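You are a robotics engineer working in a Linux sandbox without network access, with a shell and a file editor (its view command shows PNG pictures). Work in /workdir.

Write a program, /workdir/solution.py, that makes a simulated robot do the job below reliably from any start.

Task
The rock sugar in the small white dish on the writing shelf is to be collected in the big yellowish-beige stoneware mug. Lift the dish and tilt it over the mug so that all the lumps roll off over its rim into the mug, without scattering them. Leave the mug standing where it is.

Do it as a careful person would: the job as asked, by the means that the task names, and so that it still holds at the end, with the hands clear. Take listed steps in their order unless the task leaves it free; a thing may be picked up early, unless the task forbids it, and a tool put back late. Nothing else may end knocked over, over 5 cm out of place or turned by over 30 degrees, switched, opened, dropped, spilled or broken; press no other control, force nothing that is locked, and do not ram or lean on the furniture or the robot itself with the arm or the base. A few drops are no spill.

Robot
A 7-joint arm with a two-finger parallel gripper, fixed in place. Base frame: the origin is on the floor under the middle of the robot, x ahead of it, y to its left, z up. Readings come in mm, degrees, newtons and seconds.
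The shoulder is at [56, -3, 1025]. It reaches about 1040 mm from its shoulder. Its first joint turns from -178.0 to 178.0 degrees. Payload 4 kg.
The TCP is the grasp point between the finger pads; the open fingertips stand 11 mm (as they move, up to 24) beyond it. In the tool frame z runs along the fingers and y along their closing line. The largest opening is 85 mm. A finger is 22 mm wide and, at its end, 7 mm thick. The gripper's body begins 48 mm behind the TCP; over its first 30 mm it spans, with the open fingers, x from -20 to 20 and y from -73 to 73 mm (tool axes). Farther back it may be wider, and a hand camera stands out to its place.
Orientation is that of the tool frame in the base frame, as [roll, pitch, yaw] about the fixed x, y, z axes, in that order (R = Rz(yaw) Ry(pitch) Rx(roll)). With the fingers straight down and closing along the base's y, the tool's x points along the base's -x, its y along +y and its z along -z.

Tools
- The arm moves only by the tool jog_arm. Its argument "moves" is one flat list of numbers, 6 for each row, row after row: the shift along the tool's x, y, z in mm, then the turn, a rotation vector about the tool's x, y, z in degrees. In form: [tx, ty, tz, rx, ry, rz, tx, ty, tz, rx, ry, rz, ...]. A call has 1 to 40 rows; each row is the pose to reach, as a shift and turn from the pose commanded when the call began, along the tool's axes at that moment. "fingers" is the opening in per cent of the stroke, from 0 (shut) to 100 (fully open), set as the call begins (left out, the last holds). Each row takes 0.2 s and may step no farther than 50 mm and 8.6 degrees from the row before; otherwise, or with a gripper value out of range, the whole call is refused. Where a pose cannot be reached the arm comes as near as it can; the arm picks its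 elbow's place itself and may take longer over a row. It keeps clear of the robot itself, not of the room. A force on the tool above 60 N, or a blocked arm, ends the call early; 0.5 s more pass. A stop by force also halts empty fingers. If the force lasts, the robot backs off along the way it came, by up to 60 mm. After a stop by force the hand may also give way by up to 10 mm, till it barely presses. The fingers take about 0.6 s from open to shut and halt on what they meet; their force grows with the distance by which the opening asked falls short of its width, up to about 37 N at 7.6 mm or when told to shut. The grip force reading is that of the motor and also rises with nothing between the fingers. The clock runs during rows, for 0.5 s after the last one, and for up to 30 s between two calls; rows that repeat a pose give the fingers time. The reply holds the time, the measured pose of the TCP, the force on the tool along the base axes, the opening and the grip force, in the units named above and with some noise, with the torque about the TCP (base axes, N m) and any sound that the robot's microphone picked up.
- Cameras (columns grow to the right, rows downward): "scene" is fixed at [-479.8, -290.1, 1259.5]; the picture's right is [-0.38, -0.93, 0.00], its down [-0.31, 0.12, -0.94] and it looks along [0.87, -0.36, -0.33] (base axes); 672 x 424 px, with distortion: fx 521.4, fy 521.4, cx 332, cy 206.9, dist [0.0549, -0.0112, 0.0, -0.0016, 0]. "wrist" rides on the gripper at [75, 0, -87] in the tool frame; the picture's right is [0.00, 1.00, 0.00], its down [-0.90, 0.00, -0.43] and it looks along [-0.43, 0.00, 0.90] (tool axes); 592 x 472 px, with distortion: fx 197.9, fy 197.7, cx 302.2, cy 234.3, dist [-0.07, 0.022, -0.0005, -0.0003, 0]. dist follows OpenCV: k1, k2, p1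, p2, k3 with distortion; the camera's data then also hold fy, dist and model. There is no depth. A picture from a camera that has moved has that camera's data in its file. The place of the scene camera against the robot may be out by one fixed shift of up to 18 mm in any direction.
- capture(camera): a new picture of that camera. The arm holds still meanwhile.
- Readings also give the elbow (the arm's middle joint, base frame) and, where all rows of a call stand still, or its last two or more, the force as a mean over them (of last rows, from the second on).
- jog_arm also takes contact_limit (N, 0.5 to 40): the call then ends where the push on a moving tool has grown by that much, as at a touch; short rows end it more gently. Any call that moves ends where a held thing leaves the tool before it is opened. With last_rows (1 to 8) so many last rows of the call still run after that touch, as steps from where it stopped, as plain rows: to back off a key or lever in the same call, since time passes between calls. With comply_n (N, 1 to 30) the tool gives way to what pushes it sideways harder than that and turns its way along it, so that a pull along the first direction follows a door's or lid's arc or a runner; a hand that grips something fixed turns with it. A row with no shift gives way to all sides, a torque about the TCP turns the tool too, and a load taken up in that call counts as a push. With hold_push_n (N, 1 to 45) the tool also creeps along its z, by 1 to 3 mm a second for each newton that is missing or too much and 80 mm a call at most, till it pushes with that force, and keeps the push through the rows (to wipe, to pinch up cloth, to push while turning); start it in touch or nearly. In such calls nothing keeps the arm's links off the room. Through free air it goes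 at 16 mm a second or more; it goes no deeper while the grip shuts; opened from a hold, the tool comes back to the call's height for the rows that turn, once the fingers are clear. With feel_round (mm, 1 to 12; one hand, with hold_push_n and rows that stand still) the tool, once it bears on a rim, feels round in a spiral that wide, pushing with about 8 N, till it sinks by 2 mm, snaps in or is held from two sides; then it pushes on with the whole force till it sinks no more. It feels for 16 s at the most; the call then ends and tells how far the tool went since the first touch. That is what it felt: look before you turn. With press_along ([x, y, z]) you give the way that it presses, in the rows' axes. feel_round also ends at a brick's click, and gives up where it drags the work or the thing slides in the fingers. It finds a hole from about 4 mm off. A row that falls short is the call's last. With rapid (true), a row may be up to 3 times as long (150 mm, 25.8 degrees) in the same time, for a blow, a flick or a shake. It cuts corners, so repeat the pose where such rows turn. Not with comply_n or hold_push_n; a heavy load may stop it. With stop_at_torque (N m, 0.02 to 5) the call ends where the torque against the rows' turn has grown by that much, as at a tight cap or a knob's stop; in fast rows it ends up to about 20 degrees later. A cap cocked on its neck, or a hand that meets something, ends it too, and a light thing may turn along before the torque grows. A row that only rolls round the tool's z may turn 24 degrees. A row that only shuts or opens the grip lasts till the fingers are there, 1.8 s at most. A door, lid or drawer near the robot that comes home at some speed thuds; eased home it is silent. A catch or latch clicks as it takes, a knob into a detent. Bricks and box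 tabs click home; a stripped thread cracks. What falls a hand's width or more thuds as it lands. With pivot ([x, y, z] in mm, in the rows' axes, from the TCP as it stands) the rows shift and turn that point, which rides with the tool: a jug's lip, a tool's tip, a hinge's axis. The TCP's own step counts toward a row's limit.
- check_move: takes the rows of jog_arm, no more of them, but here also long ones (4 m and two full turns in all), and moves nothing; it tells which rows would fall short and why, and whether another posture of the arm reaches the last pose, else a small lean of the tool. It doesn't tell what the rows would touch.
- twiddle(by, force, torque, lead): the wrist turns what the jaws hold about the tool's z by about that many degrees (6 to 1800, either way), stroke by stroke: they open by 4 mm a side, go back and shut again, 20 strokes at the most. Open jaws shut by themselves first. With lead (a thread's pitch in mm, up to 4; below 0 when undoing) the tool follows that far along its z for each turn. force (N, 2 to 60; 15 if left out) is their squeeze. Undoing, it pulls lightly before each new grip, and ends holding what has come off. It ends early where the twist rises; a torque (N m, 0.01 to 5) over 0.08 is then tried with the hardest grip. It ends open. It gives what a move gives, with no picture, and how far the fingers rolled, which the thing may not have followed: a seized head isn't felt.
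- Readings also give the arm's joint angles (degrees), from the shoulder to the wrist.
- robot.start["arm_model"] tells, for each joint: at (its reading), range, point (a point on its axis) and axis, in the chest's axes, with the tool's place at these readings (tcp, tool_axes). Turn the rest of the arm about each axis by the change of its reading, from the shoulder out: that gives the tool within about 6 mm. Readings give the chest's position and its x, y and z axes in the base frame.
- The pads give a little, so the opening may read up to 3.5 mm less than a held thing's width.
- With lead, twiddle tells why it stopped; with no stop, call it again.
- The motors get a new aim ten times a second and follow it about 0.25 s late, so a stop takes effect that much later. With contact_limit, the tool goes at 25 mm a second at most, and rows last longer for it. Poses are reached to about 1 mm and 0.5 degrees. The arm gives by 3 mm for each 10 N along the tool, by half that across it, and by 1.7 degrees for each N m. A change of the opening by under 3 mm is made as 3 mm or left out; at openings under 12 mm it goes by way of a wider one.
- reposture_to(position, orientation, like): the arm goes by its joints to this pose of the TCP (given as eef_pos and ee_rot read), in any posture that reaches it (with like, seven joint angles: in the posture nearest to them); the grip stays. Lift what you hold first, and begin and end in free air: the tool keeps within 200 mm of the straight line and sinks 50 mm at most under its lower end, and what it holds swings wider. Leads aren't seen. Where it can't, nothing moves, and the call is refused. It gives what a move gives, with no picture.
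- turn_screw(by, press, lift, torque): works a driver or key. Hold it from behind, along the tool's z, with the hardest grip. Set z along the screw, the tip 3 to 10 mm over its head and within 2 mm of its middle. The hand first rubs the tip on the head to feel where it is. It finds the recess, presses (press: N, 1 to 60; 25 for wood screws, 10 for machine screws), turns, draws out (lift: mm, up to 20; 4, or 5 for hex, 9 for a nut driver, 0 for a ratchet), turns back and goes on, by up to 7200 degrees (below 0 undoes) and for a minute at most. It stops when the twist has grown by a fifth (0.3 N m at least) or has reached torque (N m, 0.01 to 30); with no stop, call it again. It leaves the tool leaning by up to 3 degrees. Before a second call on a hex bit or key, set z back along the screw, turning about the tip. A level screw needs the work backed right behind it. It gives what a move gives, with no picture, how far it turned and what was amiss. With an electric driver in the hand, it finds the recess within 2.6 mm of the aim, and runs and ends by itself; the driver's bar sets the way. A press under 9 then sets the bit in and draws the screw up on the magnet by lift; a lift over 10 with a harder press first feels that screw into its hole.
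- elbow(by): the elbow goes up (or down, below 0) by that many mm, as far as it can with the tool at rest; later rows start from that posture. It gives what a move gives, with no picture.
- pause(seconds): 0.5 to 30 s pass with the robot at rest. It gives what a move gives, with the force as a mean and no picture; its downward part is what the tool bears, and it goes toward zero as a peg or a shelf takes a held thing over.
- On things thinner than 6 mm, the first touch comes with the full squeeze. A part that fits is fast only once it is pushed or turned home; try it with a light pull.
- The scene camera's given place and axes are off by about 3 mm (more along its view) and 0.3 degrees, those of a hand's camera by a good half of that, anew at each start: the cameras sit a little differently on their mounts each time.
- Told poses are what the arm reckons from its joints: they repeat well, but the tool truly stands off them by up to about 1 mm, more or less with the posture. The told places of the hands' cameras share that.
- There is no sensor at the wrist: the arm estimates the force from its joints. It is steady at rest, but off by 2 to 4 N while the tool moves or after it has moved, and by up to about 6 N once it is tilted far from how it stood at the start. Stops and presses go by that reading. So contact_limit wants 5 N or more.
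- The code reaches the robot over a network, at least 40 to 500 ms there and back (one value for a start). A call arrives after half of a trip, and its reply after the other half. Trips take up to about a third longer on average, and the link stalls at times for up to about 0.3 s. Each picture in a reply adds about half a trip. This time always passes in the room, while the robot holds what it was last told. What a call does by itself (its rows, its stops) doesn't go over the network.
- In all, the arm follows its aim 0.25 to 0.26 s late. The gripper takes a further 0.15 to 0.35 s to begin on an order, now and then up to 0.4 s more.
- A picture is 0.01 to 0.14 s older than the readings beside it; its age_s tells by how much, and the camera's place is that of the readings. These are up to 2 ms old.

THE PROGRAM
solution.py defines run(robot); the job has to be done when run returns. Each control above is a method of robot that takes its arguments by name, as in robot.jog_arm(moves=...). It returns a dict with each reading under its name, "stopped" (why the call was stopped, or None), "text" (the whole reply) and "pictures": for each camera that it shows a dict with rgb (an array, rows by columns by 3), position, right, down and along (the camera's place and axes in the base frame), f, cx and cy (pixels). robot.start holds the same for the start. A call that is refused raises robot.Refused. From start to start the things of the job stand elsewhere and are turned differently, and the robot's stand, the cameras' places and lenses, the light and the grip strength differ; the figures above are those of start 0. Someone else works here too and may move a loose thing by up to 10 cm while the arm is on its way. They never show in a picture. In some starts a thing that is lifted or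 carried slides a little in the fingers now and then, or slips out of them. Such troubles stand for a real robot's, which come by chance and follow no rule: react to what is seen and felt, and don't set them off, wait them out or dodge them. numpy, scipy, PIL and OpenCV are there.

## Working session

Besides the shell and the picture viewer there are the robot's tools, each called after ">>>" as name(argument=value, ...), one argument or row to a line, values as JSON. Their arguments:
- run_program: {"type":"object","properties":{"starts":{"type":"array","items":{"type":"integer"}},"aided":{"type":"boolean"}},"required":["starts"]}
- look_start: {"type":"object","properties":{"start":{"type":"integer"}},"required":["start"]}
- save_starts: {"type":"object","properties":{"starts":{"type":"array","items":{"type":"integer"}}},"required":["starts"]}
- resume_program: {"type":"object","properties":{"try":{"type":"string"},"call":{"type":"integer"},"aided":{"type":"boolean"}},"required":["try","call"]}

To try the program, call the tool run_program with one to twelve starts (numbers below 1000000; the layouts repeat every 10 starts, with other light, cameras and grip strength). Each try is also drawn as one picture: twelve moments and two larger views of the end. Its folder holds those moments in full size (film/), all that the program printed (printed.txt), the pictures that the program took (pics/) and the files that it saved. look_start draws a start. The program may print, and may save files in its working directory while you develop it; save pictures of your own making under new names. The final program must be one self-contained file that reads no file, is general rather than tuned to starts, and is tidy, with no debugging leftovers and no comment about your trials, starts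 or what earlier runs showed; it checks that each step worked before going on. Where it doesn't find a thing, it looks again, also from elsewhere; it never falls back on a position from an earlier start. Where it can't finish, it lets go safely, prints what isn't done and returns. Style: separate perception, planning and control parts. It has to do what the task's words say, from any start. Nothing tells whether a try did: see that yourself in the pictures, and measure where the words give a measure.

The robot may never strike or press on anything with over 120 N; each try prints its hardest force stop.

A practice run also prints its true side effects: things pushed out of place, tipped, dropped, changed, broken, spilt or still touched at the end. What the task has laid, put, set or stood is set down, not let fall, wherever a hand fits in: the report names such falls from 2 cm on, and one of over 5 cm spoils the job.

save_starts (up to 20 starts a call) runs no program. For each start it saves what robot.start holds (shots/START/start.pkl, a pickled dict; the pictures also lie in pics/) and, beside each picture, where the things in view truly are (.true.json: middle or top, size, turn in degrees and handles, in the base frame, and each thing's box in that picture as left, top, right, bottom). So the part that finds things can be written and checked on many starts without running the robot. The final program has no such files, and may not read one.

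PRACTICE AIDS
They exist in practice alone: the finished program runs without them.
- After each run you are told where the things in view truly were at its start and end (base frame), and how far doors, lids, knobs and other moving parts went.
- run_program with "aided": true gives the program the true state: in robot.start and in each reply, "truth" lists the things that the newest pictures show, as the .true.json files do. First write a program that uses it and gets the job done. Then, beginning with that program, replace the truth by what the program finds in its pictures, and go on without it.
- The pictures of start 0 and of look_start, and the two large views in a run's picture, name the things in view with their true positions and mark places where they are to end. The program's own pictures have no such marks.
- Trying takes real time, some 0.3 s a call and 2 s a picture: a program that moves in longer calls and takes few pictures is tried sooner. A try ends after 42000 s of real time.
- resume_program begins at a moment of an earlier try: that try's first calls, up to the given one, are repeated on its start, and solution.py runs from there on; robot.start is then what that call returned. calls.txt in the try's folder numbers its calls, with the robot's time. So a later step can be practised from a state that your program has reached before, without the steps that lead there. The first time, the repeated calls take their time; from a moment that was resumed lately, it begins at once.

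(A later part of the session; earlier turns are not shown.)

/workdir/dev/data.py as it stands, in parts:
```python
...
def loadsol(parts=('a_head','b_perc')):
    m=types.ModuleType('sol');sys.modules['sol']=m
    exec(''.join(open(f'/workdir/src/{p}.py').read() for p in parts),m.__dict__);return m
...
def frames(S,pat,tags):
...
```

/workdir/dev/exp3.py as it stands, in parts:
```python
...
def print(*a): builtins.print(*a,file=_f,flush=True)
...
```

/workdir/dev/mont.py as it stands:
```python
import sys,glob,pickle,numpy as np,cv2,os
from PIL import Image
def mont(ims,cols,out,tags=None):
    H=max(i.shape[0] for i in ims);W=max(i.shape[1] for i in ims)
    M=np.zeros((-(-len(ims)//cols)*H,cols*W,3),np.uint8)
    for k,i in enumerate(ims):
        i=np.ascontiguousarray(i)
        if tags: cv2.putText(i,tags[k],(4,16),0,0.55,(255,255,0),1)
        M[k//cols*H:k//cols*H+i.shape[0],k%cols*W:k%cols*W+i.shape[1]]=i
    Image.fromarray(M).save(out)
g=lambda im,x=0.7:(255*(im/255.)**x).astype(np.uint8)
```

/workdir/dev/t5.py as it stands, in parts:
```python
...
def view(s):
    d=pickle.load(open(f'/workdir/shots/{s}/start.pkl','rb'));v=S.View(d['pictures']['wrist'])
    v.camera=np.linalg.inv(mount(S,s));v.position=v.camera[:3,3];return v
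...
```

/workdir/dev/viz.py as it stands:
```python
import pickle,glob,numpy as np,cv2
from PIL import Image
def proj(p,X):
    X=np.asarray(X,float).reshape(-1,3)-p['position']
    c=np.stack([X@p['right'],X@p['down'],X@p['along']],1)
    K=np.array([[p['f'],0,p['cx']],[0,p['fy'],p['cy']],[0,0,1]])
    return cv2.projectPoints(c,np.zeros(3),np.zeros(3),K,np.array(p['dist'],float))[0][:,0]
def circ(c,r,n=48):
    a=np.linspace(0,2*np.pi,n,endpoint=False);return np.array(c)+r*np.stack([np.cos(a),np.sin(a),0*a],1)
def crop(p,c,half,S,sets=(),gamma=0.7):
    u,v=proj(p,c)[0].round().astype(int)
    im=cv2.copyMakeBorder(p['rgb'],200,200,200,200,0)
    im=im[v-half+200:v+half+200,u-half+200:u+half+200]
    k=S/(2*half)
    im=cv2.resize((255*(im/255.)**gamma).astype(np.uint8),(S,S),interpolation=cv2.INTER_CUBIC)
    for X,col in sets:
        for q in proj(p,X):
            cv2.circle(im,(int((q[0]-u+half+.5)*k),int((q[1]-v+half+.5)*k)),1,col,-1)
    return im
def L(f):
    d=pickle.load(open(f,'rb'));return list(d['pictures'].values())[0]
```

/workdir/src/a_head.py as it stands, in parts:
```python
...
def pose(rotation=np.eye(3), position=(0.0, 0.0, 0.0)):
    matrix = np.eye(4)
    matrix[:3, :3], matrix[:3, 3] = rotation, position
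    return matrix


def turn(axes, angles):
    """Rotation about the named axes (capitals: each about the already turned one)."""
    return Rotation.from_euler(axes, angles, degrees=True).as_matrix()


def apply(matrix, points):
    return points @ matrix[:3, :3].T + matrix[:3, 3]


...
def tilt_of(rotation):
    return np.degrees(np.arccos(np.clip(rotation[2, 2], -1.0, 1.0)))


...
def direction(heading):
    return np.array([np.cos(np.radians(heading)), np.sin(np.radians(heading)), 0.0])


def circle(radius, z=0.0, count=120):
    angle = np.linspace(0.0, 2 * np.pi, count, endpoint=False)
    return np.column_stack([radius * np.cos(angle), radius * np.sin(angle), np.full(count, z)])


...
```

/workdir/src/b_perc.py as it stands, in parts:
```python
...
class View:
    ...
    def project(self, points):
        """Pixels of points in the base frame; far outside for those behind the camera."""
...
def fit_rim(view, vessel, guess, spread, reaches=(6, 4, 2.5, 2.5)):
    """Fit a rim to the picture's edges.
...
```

```bash
cd /workdir && cat >> src/b_perc.py <<'E'
def find_held(view, hold):
    """The held dish's pose in the tool frame, sought around the one last known."""
    spread = np.array([6.0, 2.0, 5.0, 4.0, 10.0])
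    rims = [fit_rim(view, DISH, view.tool @ hold @ pose(turn("y", swing)), spread)
            for swing in (0, -10, 10, -20, 20)]
    best = max(rims, key=lambda rim: rim.support)
    return np.linalg.inv(view.tool) @ best.frame if best.trusted else None


E
cd dev && cat > t6.py <<'E'
from data import *
from viz import *
from mont import *
S=loadsol()
np.set_printoptions(precision=1,suppress=True,linewidth=200)
def hand(head,lean):
    h=S.direction(head);s,c=np.sin(np.radians(lean)),np.cos(np.radians(lean));z=s*h-c*S.UP;x=c*h+s*S.UP
    return np.column_stack([x,np.cross(z,x),z])
def nominal(phi=20,D=21):
    R=hand(0,phi);off=(D+11*np.sin(np.radians(phi)))*np.tan(np.radians(phi))/2
    return np.linalg.inv(S.pose(R,41.5*R[:,1]+off*S.direction(0)-D*S.UP-24*R[:,2]))
if __name__=='__main__':
  ims=[];tags=[];last=None
  for r,s,tag,v,T,p in frames(S,'005_*',('lift','t75','t100','t120','over')):
    if r!=last:H=nominal();last=r
    t=time.time()
    h=S.find_held(v,H)
    if h is None:print(r,tag,'None');h=H
    F=v.tool@h;rim=S.fit_rim(v,S.DISH,F,np.array([6,2,5,4,10.]))
    c=S.apply(F,np.array([0,0,-25.]))
    D=np.linalg.inv(nominal())@h
    print(r,tag,'err',(c-T['dt']['centre'])@v.tool[:3,:3],'tilt',round(S.tilt_of(F),1),T['dt']['tilt'],'rel',D[:3,3],Rot.from_matrix(D[:3,:3]).as_rotvec(degrees=True),f's{rim.support:.2f} v{rim.visible:.2f} {time.time()-t:.1f}s')
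    H=h
    ims.append(crop(p,F[:3,3],90,330,[(S.apply(F,S.circle(45,0,40)),(255,0,0))]));tags.append(f'{s} {tag}')
  mont(ims,5,'v/a.png',tags)
E
python t6.py
```

```text
005_start1 lift err [-4.8 -7.7  7.5] tilt 7.3 3 rel [ 3.   7.4 -9.9] [-3.   6.6  0.2] s0.90 v0.57 0.2s
005_start1 t75 err [ 0.  -2.4  0.7] tilt 71.4 72 rel [ 2.  -0.4 -4.1] [-0.3 -5.1  0.6] s0.95 v0.54 0.3s
005_start1 t100 err [-2.9 -4.5  4.7] tilt 96.0 97 rel [ 1.4  1.2 -9.3] [ 3.2 -2.7  0.7] s0.67 v0.57 0.3s
005_start1 t120 err [-1.3 -5.5  4.7] tilt 108.4 117 rel [  2.5  -1.6 -10.2] [11.2 -5.1  1. ] s0.79 v0.57 0.2s
005_start1 over err [-1.  -1.5  0.6] tilt 12.8 13 rel [ 0.4  0.9 -5.5] [ -1.3 -12.8  -1.2] s1.00 v0.53 0.2s
005_start10 lift err [-1.8 -3.3  2.8] tilt 0.8 4 rel [ 3.4  2.2 -5.8] [ 0.1  0.2 -0. ] s0.89 v0.58 0.2s
005_start10 t75 err [ 3.1  0.3 -3.5] tilt 73.8 75 rel [ 2.9 -1.8  0.2] [-2.7 -4.9 -0.1] s0.89 v0.55 0.2s
005_start10 t100 err [ 0.5 -1.7  0.5] tilt 96.9 100 rel [ 2.9 -0.6 -4.3] [ 1.3 -3.3 -0. ] s0.61 v0.56 0.2s
005_start10 t120 err [ 0.1 -2.8  0.9] tilt 113.8 119 rel [ 2.8 -1.4 -5.4] [ 4.3 -4.3  0.1] s0.90 v0.57 0.2s
005_start10 over err [-1.5 -3.   3.4] tilt 4.0 6 rel [ 3.3  2.3 -6.6] [ 0.2 -3.9 -0.1] s1.00 v0.58 0.1s
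005_start6 lift err [ 0.2 -0.7  2.6] tilt 3.3 3 rel [ 1.5  1.7 -4.4] [-2.7 -0.  -0. ] s0.79 v0.59 0.2s
005_start6 t75 err [ 0.1 -0.1  2.9] tilt 74.3 75 rel [ 2.   0.4 -5.7] [-1.5 -2.9  0.1] s0.87 v0.56 0.3s
005_start6 t100 err [ 3.6  1.6 -1.1] tilt 98.5 98 rel [ 3.4  0.  -1.1] [-4.7 -6.7 -0. ] s0.57 v0.56 0.3s
005_start6 t120 err [-0.8 -1.1  4.8] tilt 114.7 118 rel [ 1.4  0.2 -7.9] [ 2.  -5.7  0.2] s0.74 v0.57 0.3s
005_start6 over err [-0.6 -1.9  4. ] tilt 9.7 10 rel [ 1.9  2.7 -8.6] [-2.4 -9.5 -0.2] s0.98 v0.55 0.2s
005_start7 lift err [ 0.3 -3.3  2. ] tilt 1.9 3 rel [ 0.9  2.3 -4.1] [-1.6 -0.5 -0. ] s0.93 v0.56 0.2s
005_start7 t75 err [ 3.   1.6 -3.1] tilt 76.1 77 rel [ 0.5 -0.8  0.9] [-3.9 -3.1 -0. ] s0.86 v0.54 0.2s
005_start7 t100 err [ 0.4 -2.6  1.8] tilt 98.7 101 rel [ 0.7  0.7 -5.1] [ 1.3 -0.5 -0.1] s0.69 v0.58 0.2s
005_start7 t120 err [ 0.5 -1.3  1.5] tilt 117.5 122 rel [ 0.2 -0.2 -4. ] [ 1.6 -2.3 -0.1] s0.78 v0.56 0.2s
005_start7 over err [ 0.4 -3.   2.9] tilt 1.6 3 rel [ 1.   2.4 -4.6] [-1.2 -0.7 -0.1] s0.94 v0.56 0.2s
005_start8 lift err [ 0.2 -1.3  2.2] tilt 2.2 3 rel [ 2.6  0.8 -5. ] [-1.7 -0.3 -0. ] s0.68 v0.57 0.2s
005_start8 t75 err [2.4 1.2 0.7] tilt 73.5 75 rel [ 3.2 -0.9 -7.1] [-2.  -4.1  0. ] s0.88 v0.57 0.2s
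005_start8 t100 err [2.5 1.8 1.7] tilt 97.6 99 rel [ 3.4 -0.8 -8. ] [-1.9 -5.7  0.1] s0.66 v0.57 0.2s
005_start8 t120 err [-0.8 -1.7  6.3] tilt 117.0 118 rel [  3.2   1.8 -13.7] [ 0.9 -3.6  0.1] s0.76 v0.59 0.3s
005_start8 over err [-0.8 -3.1  5.1] tilt 3.5 6 rel [  3.7   2.4 -12.3] [-0.7 -4.1  0.1] s0.93 v0.59 0.2s
005_start9 lift err [ 0.5  1.1 -0.6] tilt 3.2 3 rel [ 1.6  1.8 -1.4] [-2.8 -1.2 -0. ] s0.87 v0.56 0.2s
005_start9 t75 err [-0.7 -0.5 -0.8] tilt 74.6 76 rel [ 2.   0.3 -1.6] [-2.4 -3.6  0. ] s0.85 v0.55 0.2s
005_start9 t100 err [-0.9 -1.  -1.3] tilt 98.8 100 rel [ 1.8  0.2 -2. ] [-1.7 -3.4  0.1] s0.64 v0.56 0.3s
005_start9 t120 err [-2.8 -1.9  1. ] tilt 114.1 117 rel [ 1.4  0.1 -3.3] [ 0.7 -7.2  0.3] s0.76 v0.55 0.2s
005_start9 over err [-0.6 -1.5  2. ] tilt 13.0 14 rel [ 1.7  3.5 -8.3] [ -2.3 -12.9  -0.1] s0.93 v0.59 0.2s
```

View /workdir/dev/v/a.png

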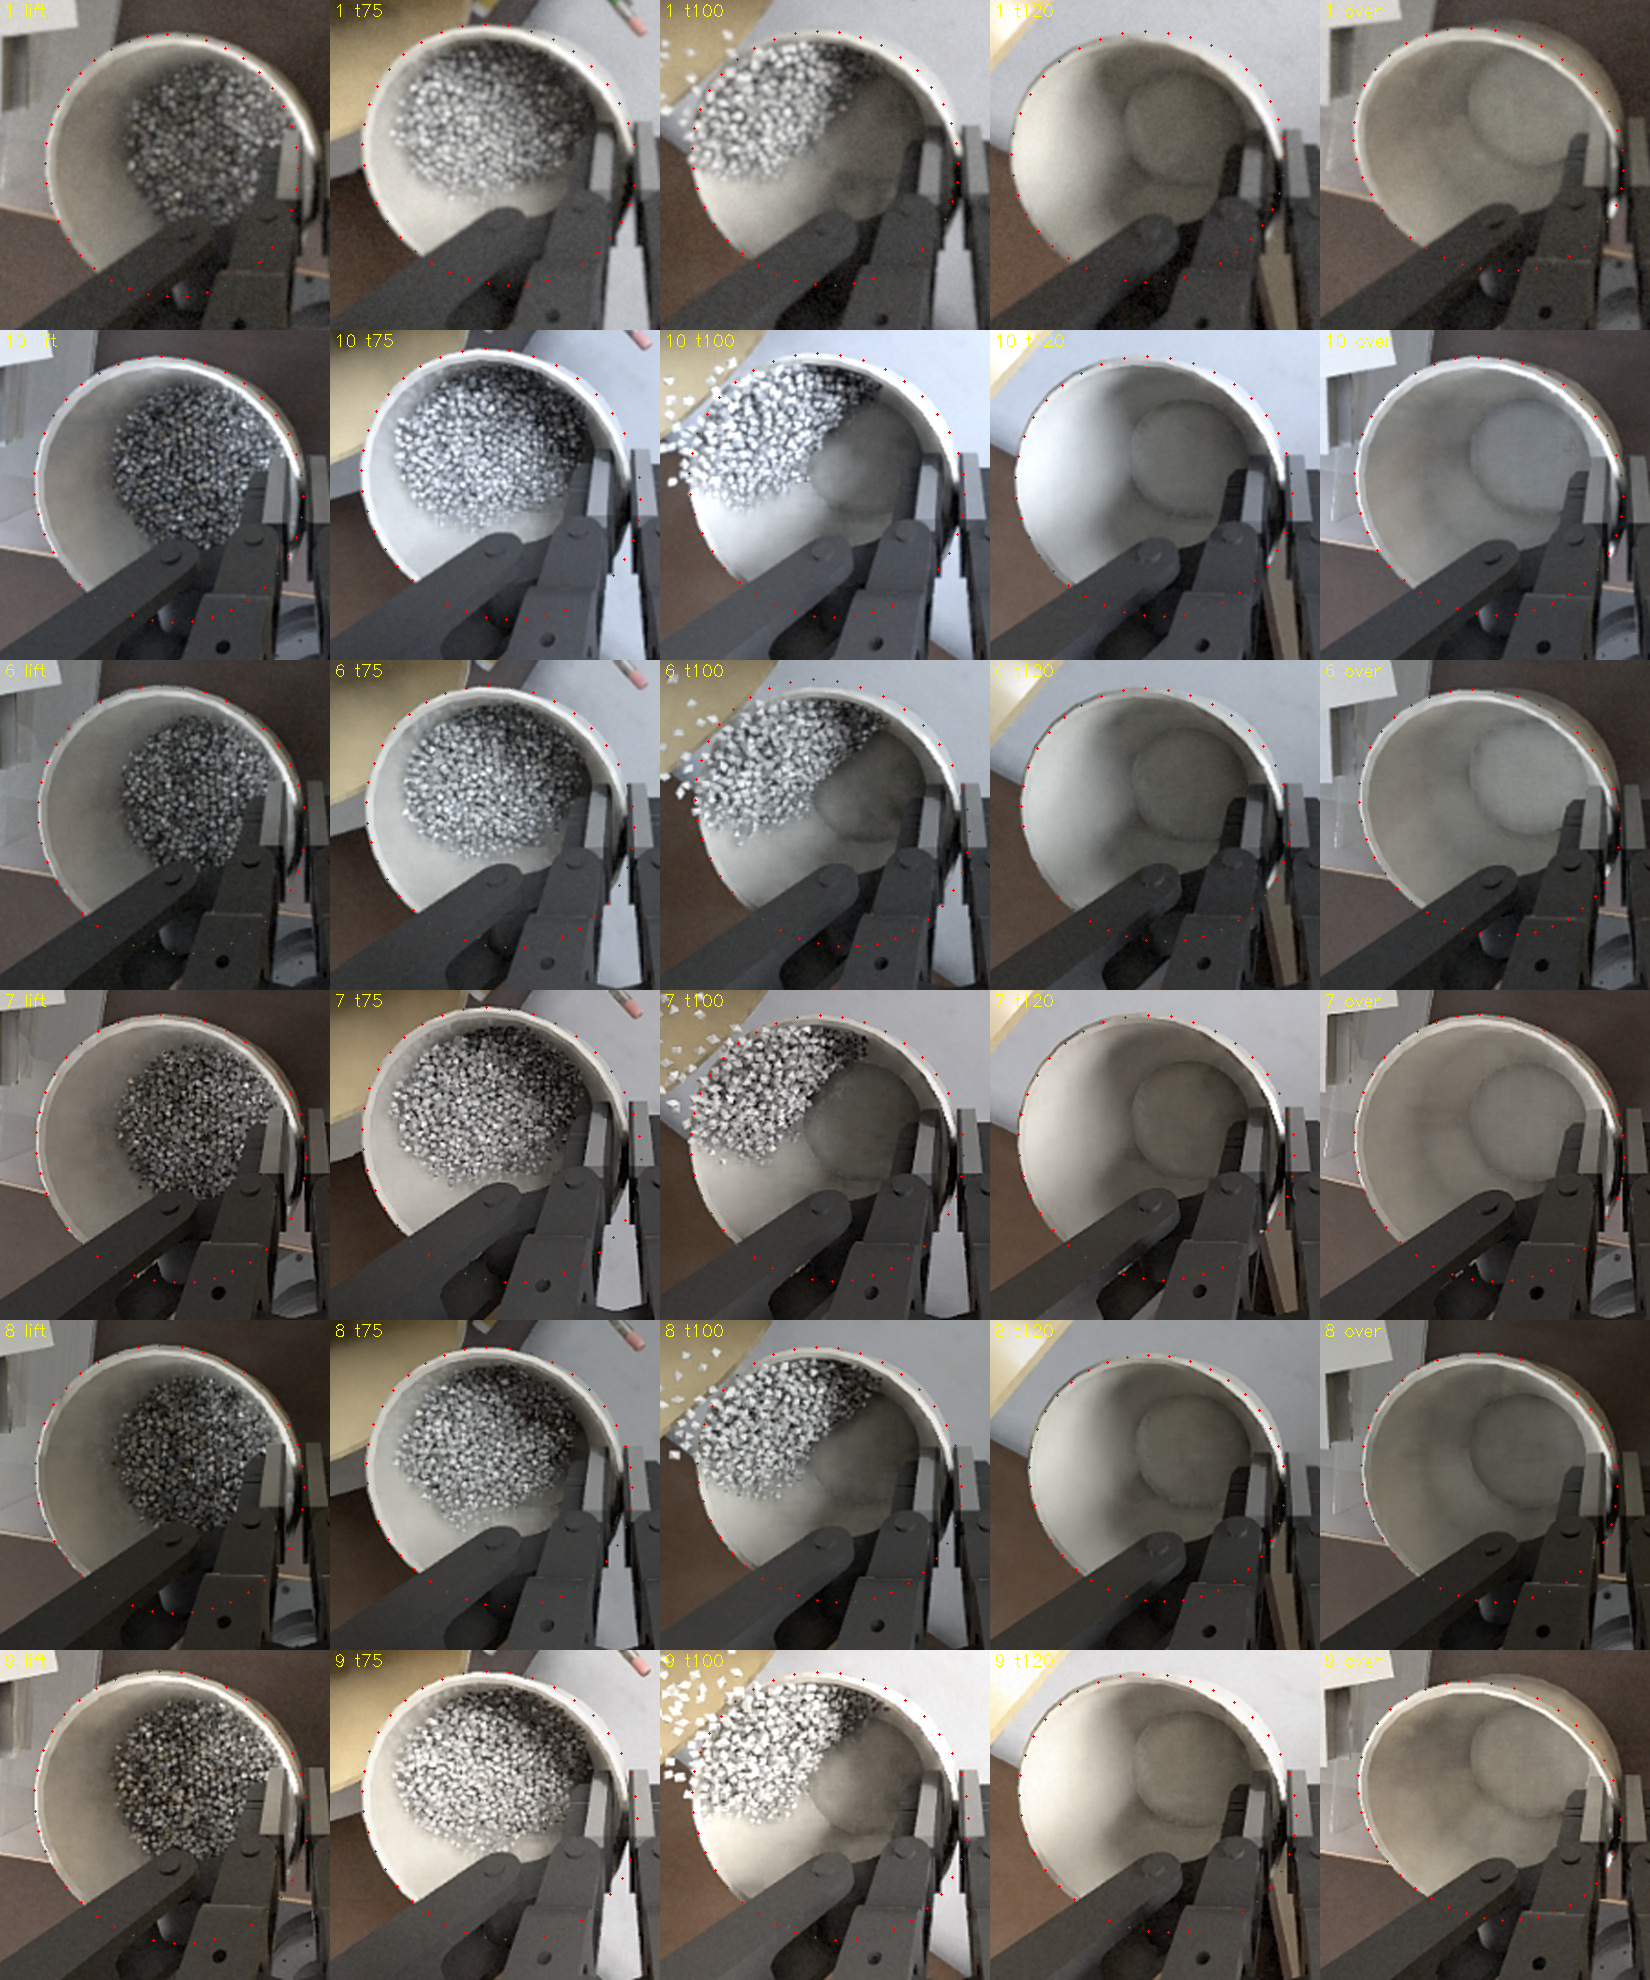

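```bash
cd /workdir/dev && cat > t7.py <<'E'
from t6 import *
import itertools
from multiprocessing import Pool
N=nominal()@S.pose(S.turn('x',-2.8),(2,0.5,-3))
F=list(frames(S,'005_*',('lift','t75','t100','t120','over')))
def fh(v,sp,sw,reaches):
    rims=[S.fit_rim(v,S.DISH,v.tool@N@S.pose(S.turn('y',s)),np.array(sp),reaches) for s in sw]
    return max(rims,key=lambda r:r.support)
def ev(a):
    sp,sw,reaches=a
    E=[]
    for r,s,tag,v,T,p in F:
        rim=fh(v,sp,sw,reaches);c=S.apply(rim.frame,np.array([0,0,-25.]))
        E.append([*((c-T['dt']['centre'])@v.tool[:3,:3]),S.tilt_of(rim.frame)-T['dt']['tilt'],rim.support*10])
    return np.array(E).reshape(-1,5,5)
A=[((3,y,3,g,8.),(0,-10,10,-20,20),(6,4,2.5,2.5)) for y,g in[(1,1),(.3,.3),(.15,.1),(.3,.05),(.05,.05)]]+[((1,.15,1,.1,4.),(0,-10,10,-20,20),(6,4,2.5,2.5)),((1,.15,1,.1,4.),(0,-10,10,-20,20),(4,2.5,2.5))]
with Pool(2) as P:
  for a,E in zip(A,P.map(ev,A)):
    print(a);
    for k,tag in enumerate(('lift','t75','t100','t120','over')):print('  ',tag,'mean',E[:,k].mean(0),'sd',E[:,k].std(0),'max',np.abs(E[:,k,:4]).max(0),'minsup',E[:,k,4].min().round(1))
    print('   over-lift',np.abs(E[:,4,:4]-E[:,0,:4]).max(0))
E
python t7.py
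```

```text
((3, 1, 3, 1, 8.0), (0, -10, 10, -20, 20), (6, 4, 2.5, 2.5))
   lift mean [ 0.2 -1.   1.  -0.6  8.9] sd [0.7 1.3 0.9 0.9 0.7] max [1.  2.5 2.3 1.8] minsup 7.7
   t75 mean [ 1.3  0.1 -0.7 -1.1  9. ] sd [1.3 0.9 1.5 0.3 0.4] max [2.9 1.9 2.5 1.4] minsup 8.5
   t100 mean [ 1.4 -0.2 -0.3 -0.3  6.4] sd [2.  1.7 0.8 1.3 0.3] max [4.7 2.8 1.4 2.5] minsup 6.0
   t120 mean [-0.4 -1.   1.4 -2.3  7.9] sd [1.2 1.1 1.9 1.3 0.3] max [2.6 2.4 4.5 3.7] minsup 7.4
   over mean [ 0.1 -0.9  1.1 -0.3  9.9] sd [0.4 0.8 1.4 0.5 0.2] max [0.8 2.2 2.8 1. ] minsup 9.6
   over-lift [1.1 1.1 1.7 1.6]
((3, 0.3, 3, 0.3, 8.0), (0, -10, 10, -20, 20), (6, 4, 2.5, 2.5))
   lift mean [ 0.6 -0.2 -0.   0.2  9. ] sd [0.8 1.2 1.3 0.7 0.4] max [1.6 2.3 2.  1.1] minsup 8.5
   t75 mean [ 1.4  0.2 -0.8 -0.7  9. ] sd [1.1 0.7 1.4 0.3 0.4] max [2.5 1.5 2.6 1.2] minsup 8.5
   t100 mean [ 1.2  0.3 -0.7 -0.   6.3] sd [1.4 1.  1.3 0.9 0.4] max [2.9 2.2 2.2 1.6] minsup 5.5
   t120 mean [-0.2 -0.3  0.4 -0.6  7.8] sd [1.3 1.2 1.5 1.5 0.6] max [2.6 1.9 2.9 2.6] minsup 6.9
   over mean [ 0.4 -0.5  0.6  0.1  9.8] sd [0.7 0.3 1.2 0.5 0.3] max [1.9 1.1 2.2 0.8] minsup 9.2
   over-lift [1.3 2.7 2.4 1.3]
((3, 0.15, 3, 0.1, 8.0), (0, -10, 10, -20, 20), (6, 4, 2.5, 2.5))
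   lift mean [ 0.7 -0.  -0.2  0.4  9. ] sd [0.8 1.1 1.1 0.4 0.4] max [1.7 2.2 1.8 0.8] minsup 8.5
   t75 mean [ 1.2 -0.1 -0.6 -0.1  8.8] sd [1.  1.  1.2 0.6 0.6] max [2.4 1.9 2.3 1.1] minsup 7.9
   t100 mean [ 0.1  0.  -1.1  3.2  6. ] sd [3.1 1.  1.9 6.4 0.6] max [ 6.3  2.   4.2 17.5] minsup 4.9
   t120 mean [-0.1 -0.  -0.4  1.5  7. ] sd [1.2 1.3 1.4 1.  0.6] max [2.3 2.3 2.  3.5] minsup 6.1
   over mean [ 0.8  0.1 -0.1  0.6  9.2] sd [0.8 0.7 1.1 0.7 0.7] max [1.9 1.5 1.6 1.7] minsup 7.9
   over-lift [0.4 0.7 0.8 1.1]
((3, 0.3, 3, 0.05, 8.0), (0, -10, 10, -20, 20), (6, 4, 2.5, 2.5))
   lift mean [ 0.6 -0.1 -0.1  0.3  9. ] sd [0.6 0.9 1.1 0.3 0.4] max [1.6 1.6 1.6 0.7] minsup 8.5
   t75 mean [ 1.5  0.5 -1.2 -0.4  8.9] sd [1.2 0.6 1.7 0.6 0.3] max [2.7 1.6 3.1 1.3] minsup 8.5
   t100 mean [ 1.2  0.4 -0.9  0.4  6.4] sd [1.3 0.8 1.5 1.2 0.4] max [2.9 2.  2.6 2.8] minsup 5.9
   t120 mean [ 0.5  0.9 -1.4  0.7  7.3] sd [1.5 1.4 1.8 1.4 0.3] max [2.4 3.4 4.2 2.7] minsup 6.8
   over mean [ 0.3 -0.6  0.7  0.   9.7] sd [0.8 0.5 1.6 0.5 0.2] max [1.9 1.4 3.2 0.9] minsup 9.2
   over-lift [1.3 2.1 1.8 1. ]
((3, 0.05, 3, 0.05, 8.0), (0, -10, 10, -20, 20), (6, 4, 2.5, 2.5))
   lift mean [ 0.7 -0.  -0.2  0.4  9. ] sd [0.8 1.1 1.1 0.4 0.4] max [1.7 2.3 1.8 0.8] minsup 8.5
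   t75 mean [ 0.7 -0.7  0.1  0.2  8.1] sd [1.  1.  1.2 0.7 0.5] max [1.7 2.1 1.9 1.4] minsup 7.3
   t100 mean [ 1.  -0.4 -0.1  0.8  5.7] sd [1.7 0.8 1.3 1.8 0.5] max [3.9 1.2 1.9 4.7] minsup 5.0
   t120 mean [-0.3 -0.3 -0.1  1.8  6.7] sd [1.  1.2 1.5 1.  0.6] max [2.2 1.6 2.  4. ] minsup 5.5
   over mean [ 0.9  0.2 -0.2  0.6  9.1] sd [0.9 0.8 1.  0.6 0.8] max [2.  1.7 1.8 1.7] minsup 7.8
   over-lift [0.5 0.6 0.9 1. ]
((1, 0.15, 1, 0.1, 4.0), (0, -10, 10, -20, 20), (6, 4, 2.5, 2.5))
   lift mean [ 0.7 -0.  -0.2  0.4  9. ] sd [0.8 1.1 1.1 0.4 0.3] max [1.7 2.2 1.8 0.8] minsup 8.6
   t75 mean [ 1.2 -0.  -0.7 -0.2  8.7] sd [1.1 1.1 1.2 0.8 0.6] max [2.5 1.9 2.2 1.2] minsup 7.7
   t100 mean [ 1.2 -0.1 -0.4  0.6  5.8] sd [1.8 0.8 1.2 1.6 0.4] max [4.1 1.3 1.9 3.9] minsup 5.3
   t120 mean [-0.1 -0.  -0.4  1.6  7.1] sd [1.2 1.2 1.6 0.7 0.5] max [2.3 2.1 2.6 2.8] minsup 6.6
   over mean [ 0.8  0.1 -0.2  0.6  9.2] sd [0.8 0.7 1.1 0.6 0.7] max [1.9 1.4 1.6 1.7] minsup 7.9
   over-lift [0.4 0.7 1.  1. ]
((1, 0.15, 1, 0.1, 4.0), (0, -10, 10, -20, 20), (4, 2.5, 2.5))
   lift mean [ 0.7 -0.1 -0.2  0.4  9. ] sd [0.8 1.1 1.1 0.4 0.4] max [1.7 2.2 1.8 0.8] minsup 8.6
   t75 mean [ 1.  -0.3 -0.3 -0.1  8.4] sd [1.1 1.2 1.  1.  0.6] max [2.4 1.9 1.6 2. ] minsup 7.6
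   t100 mean [ 0.9 -0.1 -1.6  1.4  5.6] sd [1.3 0.6 1.9 1.3 0.7] max [2.2 0.8 5.5 3.4] minsup 4.5
   t120 mean [-0.1 -0.  -0.4  1.2  7. ] sd [1.2 1.4 1.4 1.2 0.5] max [2.3 2.4 2.4 3.5] minsup 6.4
   over mean [ 0.8  0.1 -0.1  0.5  9. ] sd [0.8 0.8 1.2 0.7 0.7] max [2.  1.5 1.9 1.5] minsup 7.9
   over-lift [0.4 0.7 1.  0.9]
```

```bash
cd /workdir/dev && cat > t8.py <<'E'
from t6 import *
N=nominal()@S.pose(S.turn('x',-2.8),(2,0.5,-3))
def fh(v):
    rims=[S.fit_rim(v,S.DISH,v.tool@N@S.pose(S.turn('y',s)),np.array([2,.25,2,.2,6])) for s in (0,-10,10,-20,20)]
    return max(rims,key=lambda r:r.support)
def grain(v,F):
    m=np.zeros(v.grey.shape,np.uint8);cv2.fillConvexPoly(m,v.project(S.apply(F,S.circle(0.82*45))).round().astype(np.int32),1)
    m=(m>0)&(cv2.erode(v.clear,np.ones((5,5)))>0)
    L=np.log(v.grey+20)
    sp=cv2.cornerMinEigenVal(L,5,3)
    return np.sqrt(np.abs(sp[m]))*1000
for r,s,tag,v,T,p in frames(S,'00[45]_*',('s1','pre','lift','t75','t120','over')):
    if r[2]=='4' and tag not in('s1','pre'):continue
    F=S.pose(position=T['dish']) if tag in('s1','pre') else fh(v).frame
    x=grain(v,F)
    print(r,tag,len(x),np.percentile(x,[10,50,75,90,99,100]))
E
python t8.py
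```

```text
004_start0 s1 1200 [ 16.9  47.8  64.9  81.9 114.4 172.7]
004_start0 pre 1308 [ 16.2  47.2  84.  110.7 152.  179.6]
004_start1 s1 1204 [ 19.5  46.9  68.5  90.8 145.5 165.3]
004_start1 pre 1331 [ 14.8  50.9  71.7  88.6 118.  152.2]
004_start10 s1 1202 [ 17.3  62.1  83.2 103.3 145.3 166.2]
004_start10 pre 1461 [ 11.6  63.9 101.1 135.4 174.1 184.2]
004_start11 s1 1201 [  9.2  33.4  50.4  65.2 103.  121. ]
004_start11 pre 1455 [ 11.3  34.9  57.3  73.  103.5 139.9]
004_start12 s1 1200 [ 20.7  65.2  89.4 110.7 134.2 152.4]
004_start12 pre 1314 [ 17.3  57.5  91.9 120.  179.1 208.9]
004_start3 s1 1201 [ 13.2  44.3  60.3  75.7 121.3 161.3]
004_start3 pre 1247 [  9.5  35.5  61.1  79.7 118.8 170.9]
004_start4 s1 1212 [ 18.8  51.9  74.7  96.8 136.4 156.9]
004_start4 pre 1271 [ 21.   62.7  90.7 115.3 142.7 186.7]
004_start5 s1 1201 [ 22.7  63.9  86.  106.7 157.1 200. ]
004_start5 pre 1288 [ 11.8  60.6  84.1 101.7 135.1 165.9]
004_start6 s1 1205 [ 17.2  61.4  83.6 103.2 151.1 169.6]
004_start6 pre 1215 [ 13.5  37.5  89.4 123.5 176.  213.6]
004_start7 s1 1204 [ 15.   64.7  91.1 113.3 138.9 165.6]
004_start7 pre 1264 [ 17.3  51.1  98.6 126.8 166.9 181.9]
004_start8 s1 1207 [ 17.   71.5  93.  117.7 158.8 194.4]
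004_start8 pre 1210 [ 12.9  51.9  96.3 120.5 177.1 194.6]
004_start9 s1 1214 [ 20.7  77.2 106.5 138.6 202.7 236.4]
004_start9 pre 1396 [ 13.6  77.9 117.7 148.6 191.8 223.8]
005_start1 s1 1476 [ 24.6  54.3  74.9  96.9 156.4 193.6]
005_start1 pre 2339 [ 20.   63.2  82.4  98.8 122.1 156.6]
005_start1 lift 7373 [ 11.9  90.3 131.2 166.7 228.5 312. ]
005_start1 t75 7087 [ 21.9 100.3 126.4 155.6 217.5 296.6]
005_start1 t120 7130 [ 6.4 14.6 20.  26.2 43.9 85. ]
005_start1 over 6628 [ 8.6 13.  16.2 20.  27.6 60.7]
005_start10 s1 1475 [ 20.2  62.2  81.2 101.7 132.2 146.1]
005_start10 pre 2385 [ 19.7  89.9 120.9 145.4 183.2 208.1]
005_start10 lift 7481 [  8.1 137.9 188.5 228.4 293.9 387.3]
005_start10 t75 7467 [ 21.4 144.9 180.8 216.5 312.7 410.3]
005_start10 t120 7292 [ 3.6  8.8 13.1 19.5 42.1 96.2]
005_start10 over 7367 [ 5.2  8.9 12.1 16.8 28.  46.7]
005_start6 s1 1479 [ 19.6  64.3  83.2  99.3 130.2 147.9]
005_start6 pre 2273 [ 14.   75.  104.7 130.5 162.8 185. ]
005_start6 lift 7083 [  8.7 123.5 186.5 226.8 307.7 385.9]
005_start6 t75 7032 [ 12.6 143.1 181.1 219.2 290.5 349. ]
005_start6 t120 7001 [ 5.4 11.1 15.4 21.2 37.9 86.1]
005_start6 over 6809 [ 5.6  8.7 11.4 15.3 27.8 49.1]
005_start7 s1 1470 [ 21.9  81.4 109.9 146.5 214.  276.3]
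005_start7 pre 2272 [ 21.1  94.3 125.9 151.8 190.7 212.4]
005_start7 lift 7131 [  8.1 139.8 208.8 255.7 347.8 482.8]
005_start7 t75 7175 [ 38.1 176.4 218.8 258.3 324.6 388.8]
005_start7 t120 7014 [ 4.   8.8 13.3 19.9 40.8 71.4]
005_start7 over 7137 [ 4.8  7.7 10.3 14.1 25.2 55.2]
005_start8 s1 1471 [ 20.6  75.  102.  122.5 162.5 190.4]
005_start8 pre 2297 [ 13.7  90.4 121.2 147.1 193.5 236.9]
005_start8 lift 7240 [  7.6 129.7 188.  232.5 303.5 389.2]
005_start8 t75 6966 [ 25.1 155.8 195.9 233.  308.5 420.8]
005_start8 t120 6899 [ 3.5  8.9 13.7 19.8 39.8 98.5]
005_start8 over 6924 [ 5.3  9.1 12.2 17.3 32.7 53.9]
005_start9 s1 1483 [ 21.4  75.8  99.6 124.2 162.7 192.3]
005_start9 pre 2380 [ 15.4 107.1 138.4 169.2 214.9 248.4]
005_start9 lift 7405 [  9.2 166.2 238.1 293.  368.8 442.2]
005_start9 t75 7340 [ 14.  145.9 191.5 230.7 304.8 373.9]
005_start9 t120 7434 [  4.3  10.6  15.9  23.1  45.9 104.6]
005_start9 over 6817 [ 7.  11.5 15.3 20.7 38.9 68.1]
```

```bash
cd /workdir/dev && cat > t9.py <<'E'
from t6 import *
def grain(v,F,R):
    m=np.zeros(v.grey.shape,np.uint8);cv2.fillConvexPoly(m,v.project(S.apply(F,S.circle(R))).round().astype(np.int32),1)
    m=(m>0)&(cv2.erode(v.clear,np.ones((5,5)))>0)
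    return np.sqrt(np.abs(cv2.cornerMinEigenVal(np.log(v.grey+20),5,3)[m]))*1000
ims=[];tags=[]
for r,s,tag,v,T,p in frames(S,'004_*',('mug','pre')):
    F=S.pose(position=T['mug']-[0,0,120]);x=grain(v,F,33)
    print(r,tag,(v.position-T['mug']).round(),len(x),np.percentile(x,[10,50,75,90,99,100]))
    if tag=='mug':ims.append(crop(p,T['mug'],100,400,[(S.apply(F,S.circle(33,0,20)),(255,0,0))]));tags.append(f'{s}')
mont(ims,4,'v/a.png',tags)
E
python t9.py
```

```text
004_start0 pre [ 69.  75. 133.] 1913 [ 8.3 17.8 28.8 36.1 64.7 75.8]
004_start0 mug [  2.  38. 182.] 1502 [ 32.1  61.1  79.3  95.  124.2 161.1]
004_start1 pre [ 67.  75. 134.] 1899 [ 6.7 17.3 31.4 41.7 62.3 74.2]
004_start1 mug [  0.  40. 183.] 1492 [ 33.   54.8  69.8  82.4 109.3 122.4]
004_start10 pre [ 68.  75. 132.] 1919 [ 4.2 14.  24.8 37.3 58.5 77. ]
004_start11 pre [ 68.  76. 133.] 1909 [ 2.8  7.1 12.1 19.7 52.  61.4]
004_start11 mug [ -0.  39. 182.] 1499 [ 12.4  36.6  50.3  62.1  86.7 108.9]
004_start12 pre [ 67.  74. 133.] 1922 [ 6.8 22.  33.8 44.2 63.  85.7]
004_start12 mug [  0.  38. 183.] 1493 [ 30.6  76.  103.9 126.9 172.2 198.2]
004_start3 pre [ 69.  74. 134.] 1914 [ 3.4 12.9 19.4 25.4 41.2 60.2]
004_start3 mug [ -0.  38. 182.] 1488 [ 19.4  45.3  61.3  77.5 104.2 143.8]
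004_start4 pre [ 68.  74. 133.] 1932 [ 8.3 18.6 28.4 37.1 56.4 65.8]
004_start4 mug [  2.  38. 182.] 1498 [ 37.7  66.3  83.5 102.6 137.  159.3]
004_start5 pre [ 70.  74. 133.] 1911 [ 4.  14.5 23.8 32.8 47.1 62.4]
004_start5 mug [ -1.  38. 182.] 1493 [ 24.2  68.1  88.3 104.  147.3 162.1]
004_start6 pre [ 67.  73. 133.] 1909 [ 6.  15.4 23.5 34.3 64.2 86.8]
004_start6 mug [  0.  38. 182.] 1492 [ 26.3  60.9  86.6 121.9 181.5 197.5]
004_start7 pre [ 68.  75. 133.] 1921 [ 5.5 13.8 21.8 32.8 54.5 62.7]
004_start7 mug [  1.  39. 182.] 1493 [ 32.2  69.5  92.  111.6 150.6 177.4]
004_start8 pre [ 69.  74. 134.] 1902 [ 4.3 14.7 25.5 35.3 49.  59.3]
004_start8 mug [  1.  38. 182.] 1501 [ 21.1  78.3 100.3 119.5 159.9 171. ]
004_start9 pre [ 67.  75. 133.] 1916 [ 4.7 19.9 31.1 42.5 65.  76.6]
004_start9 mug [ -1.  39. 182.] 1490 [ 30.8  93.6 120.4 141.1 183.4 203.3]
```

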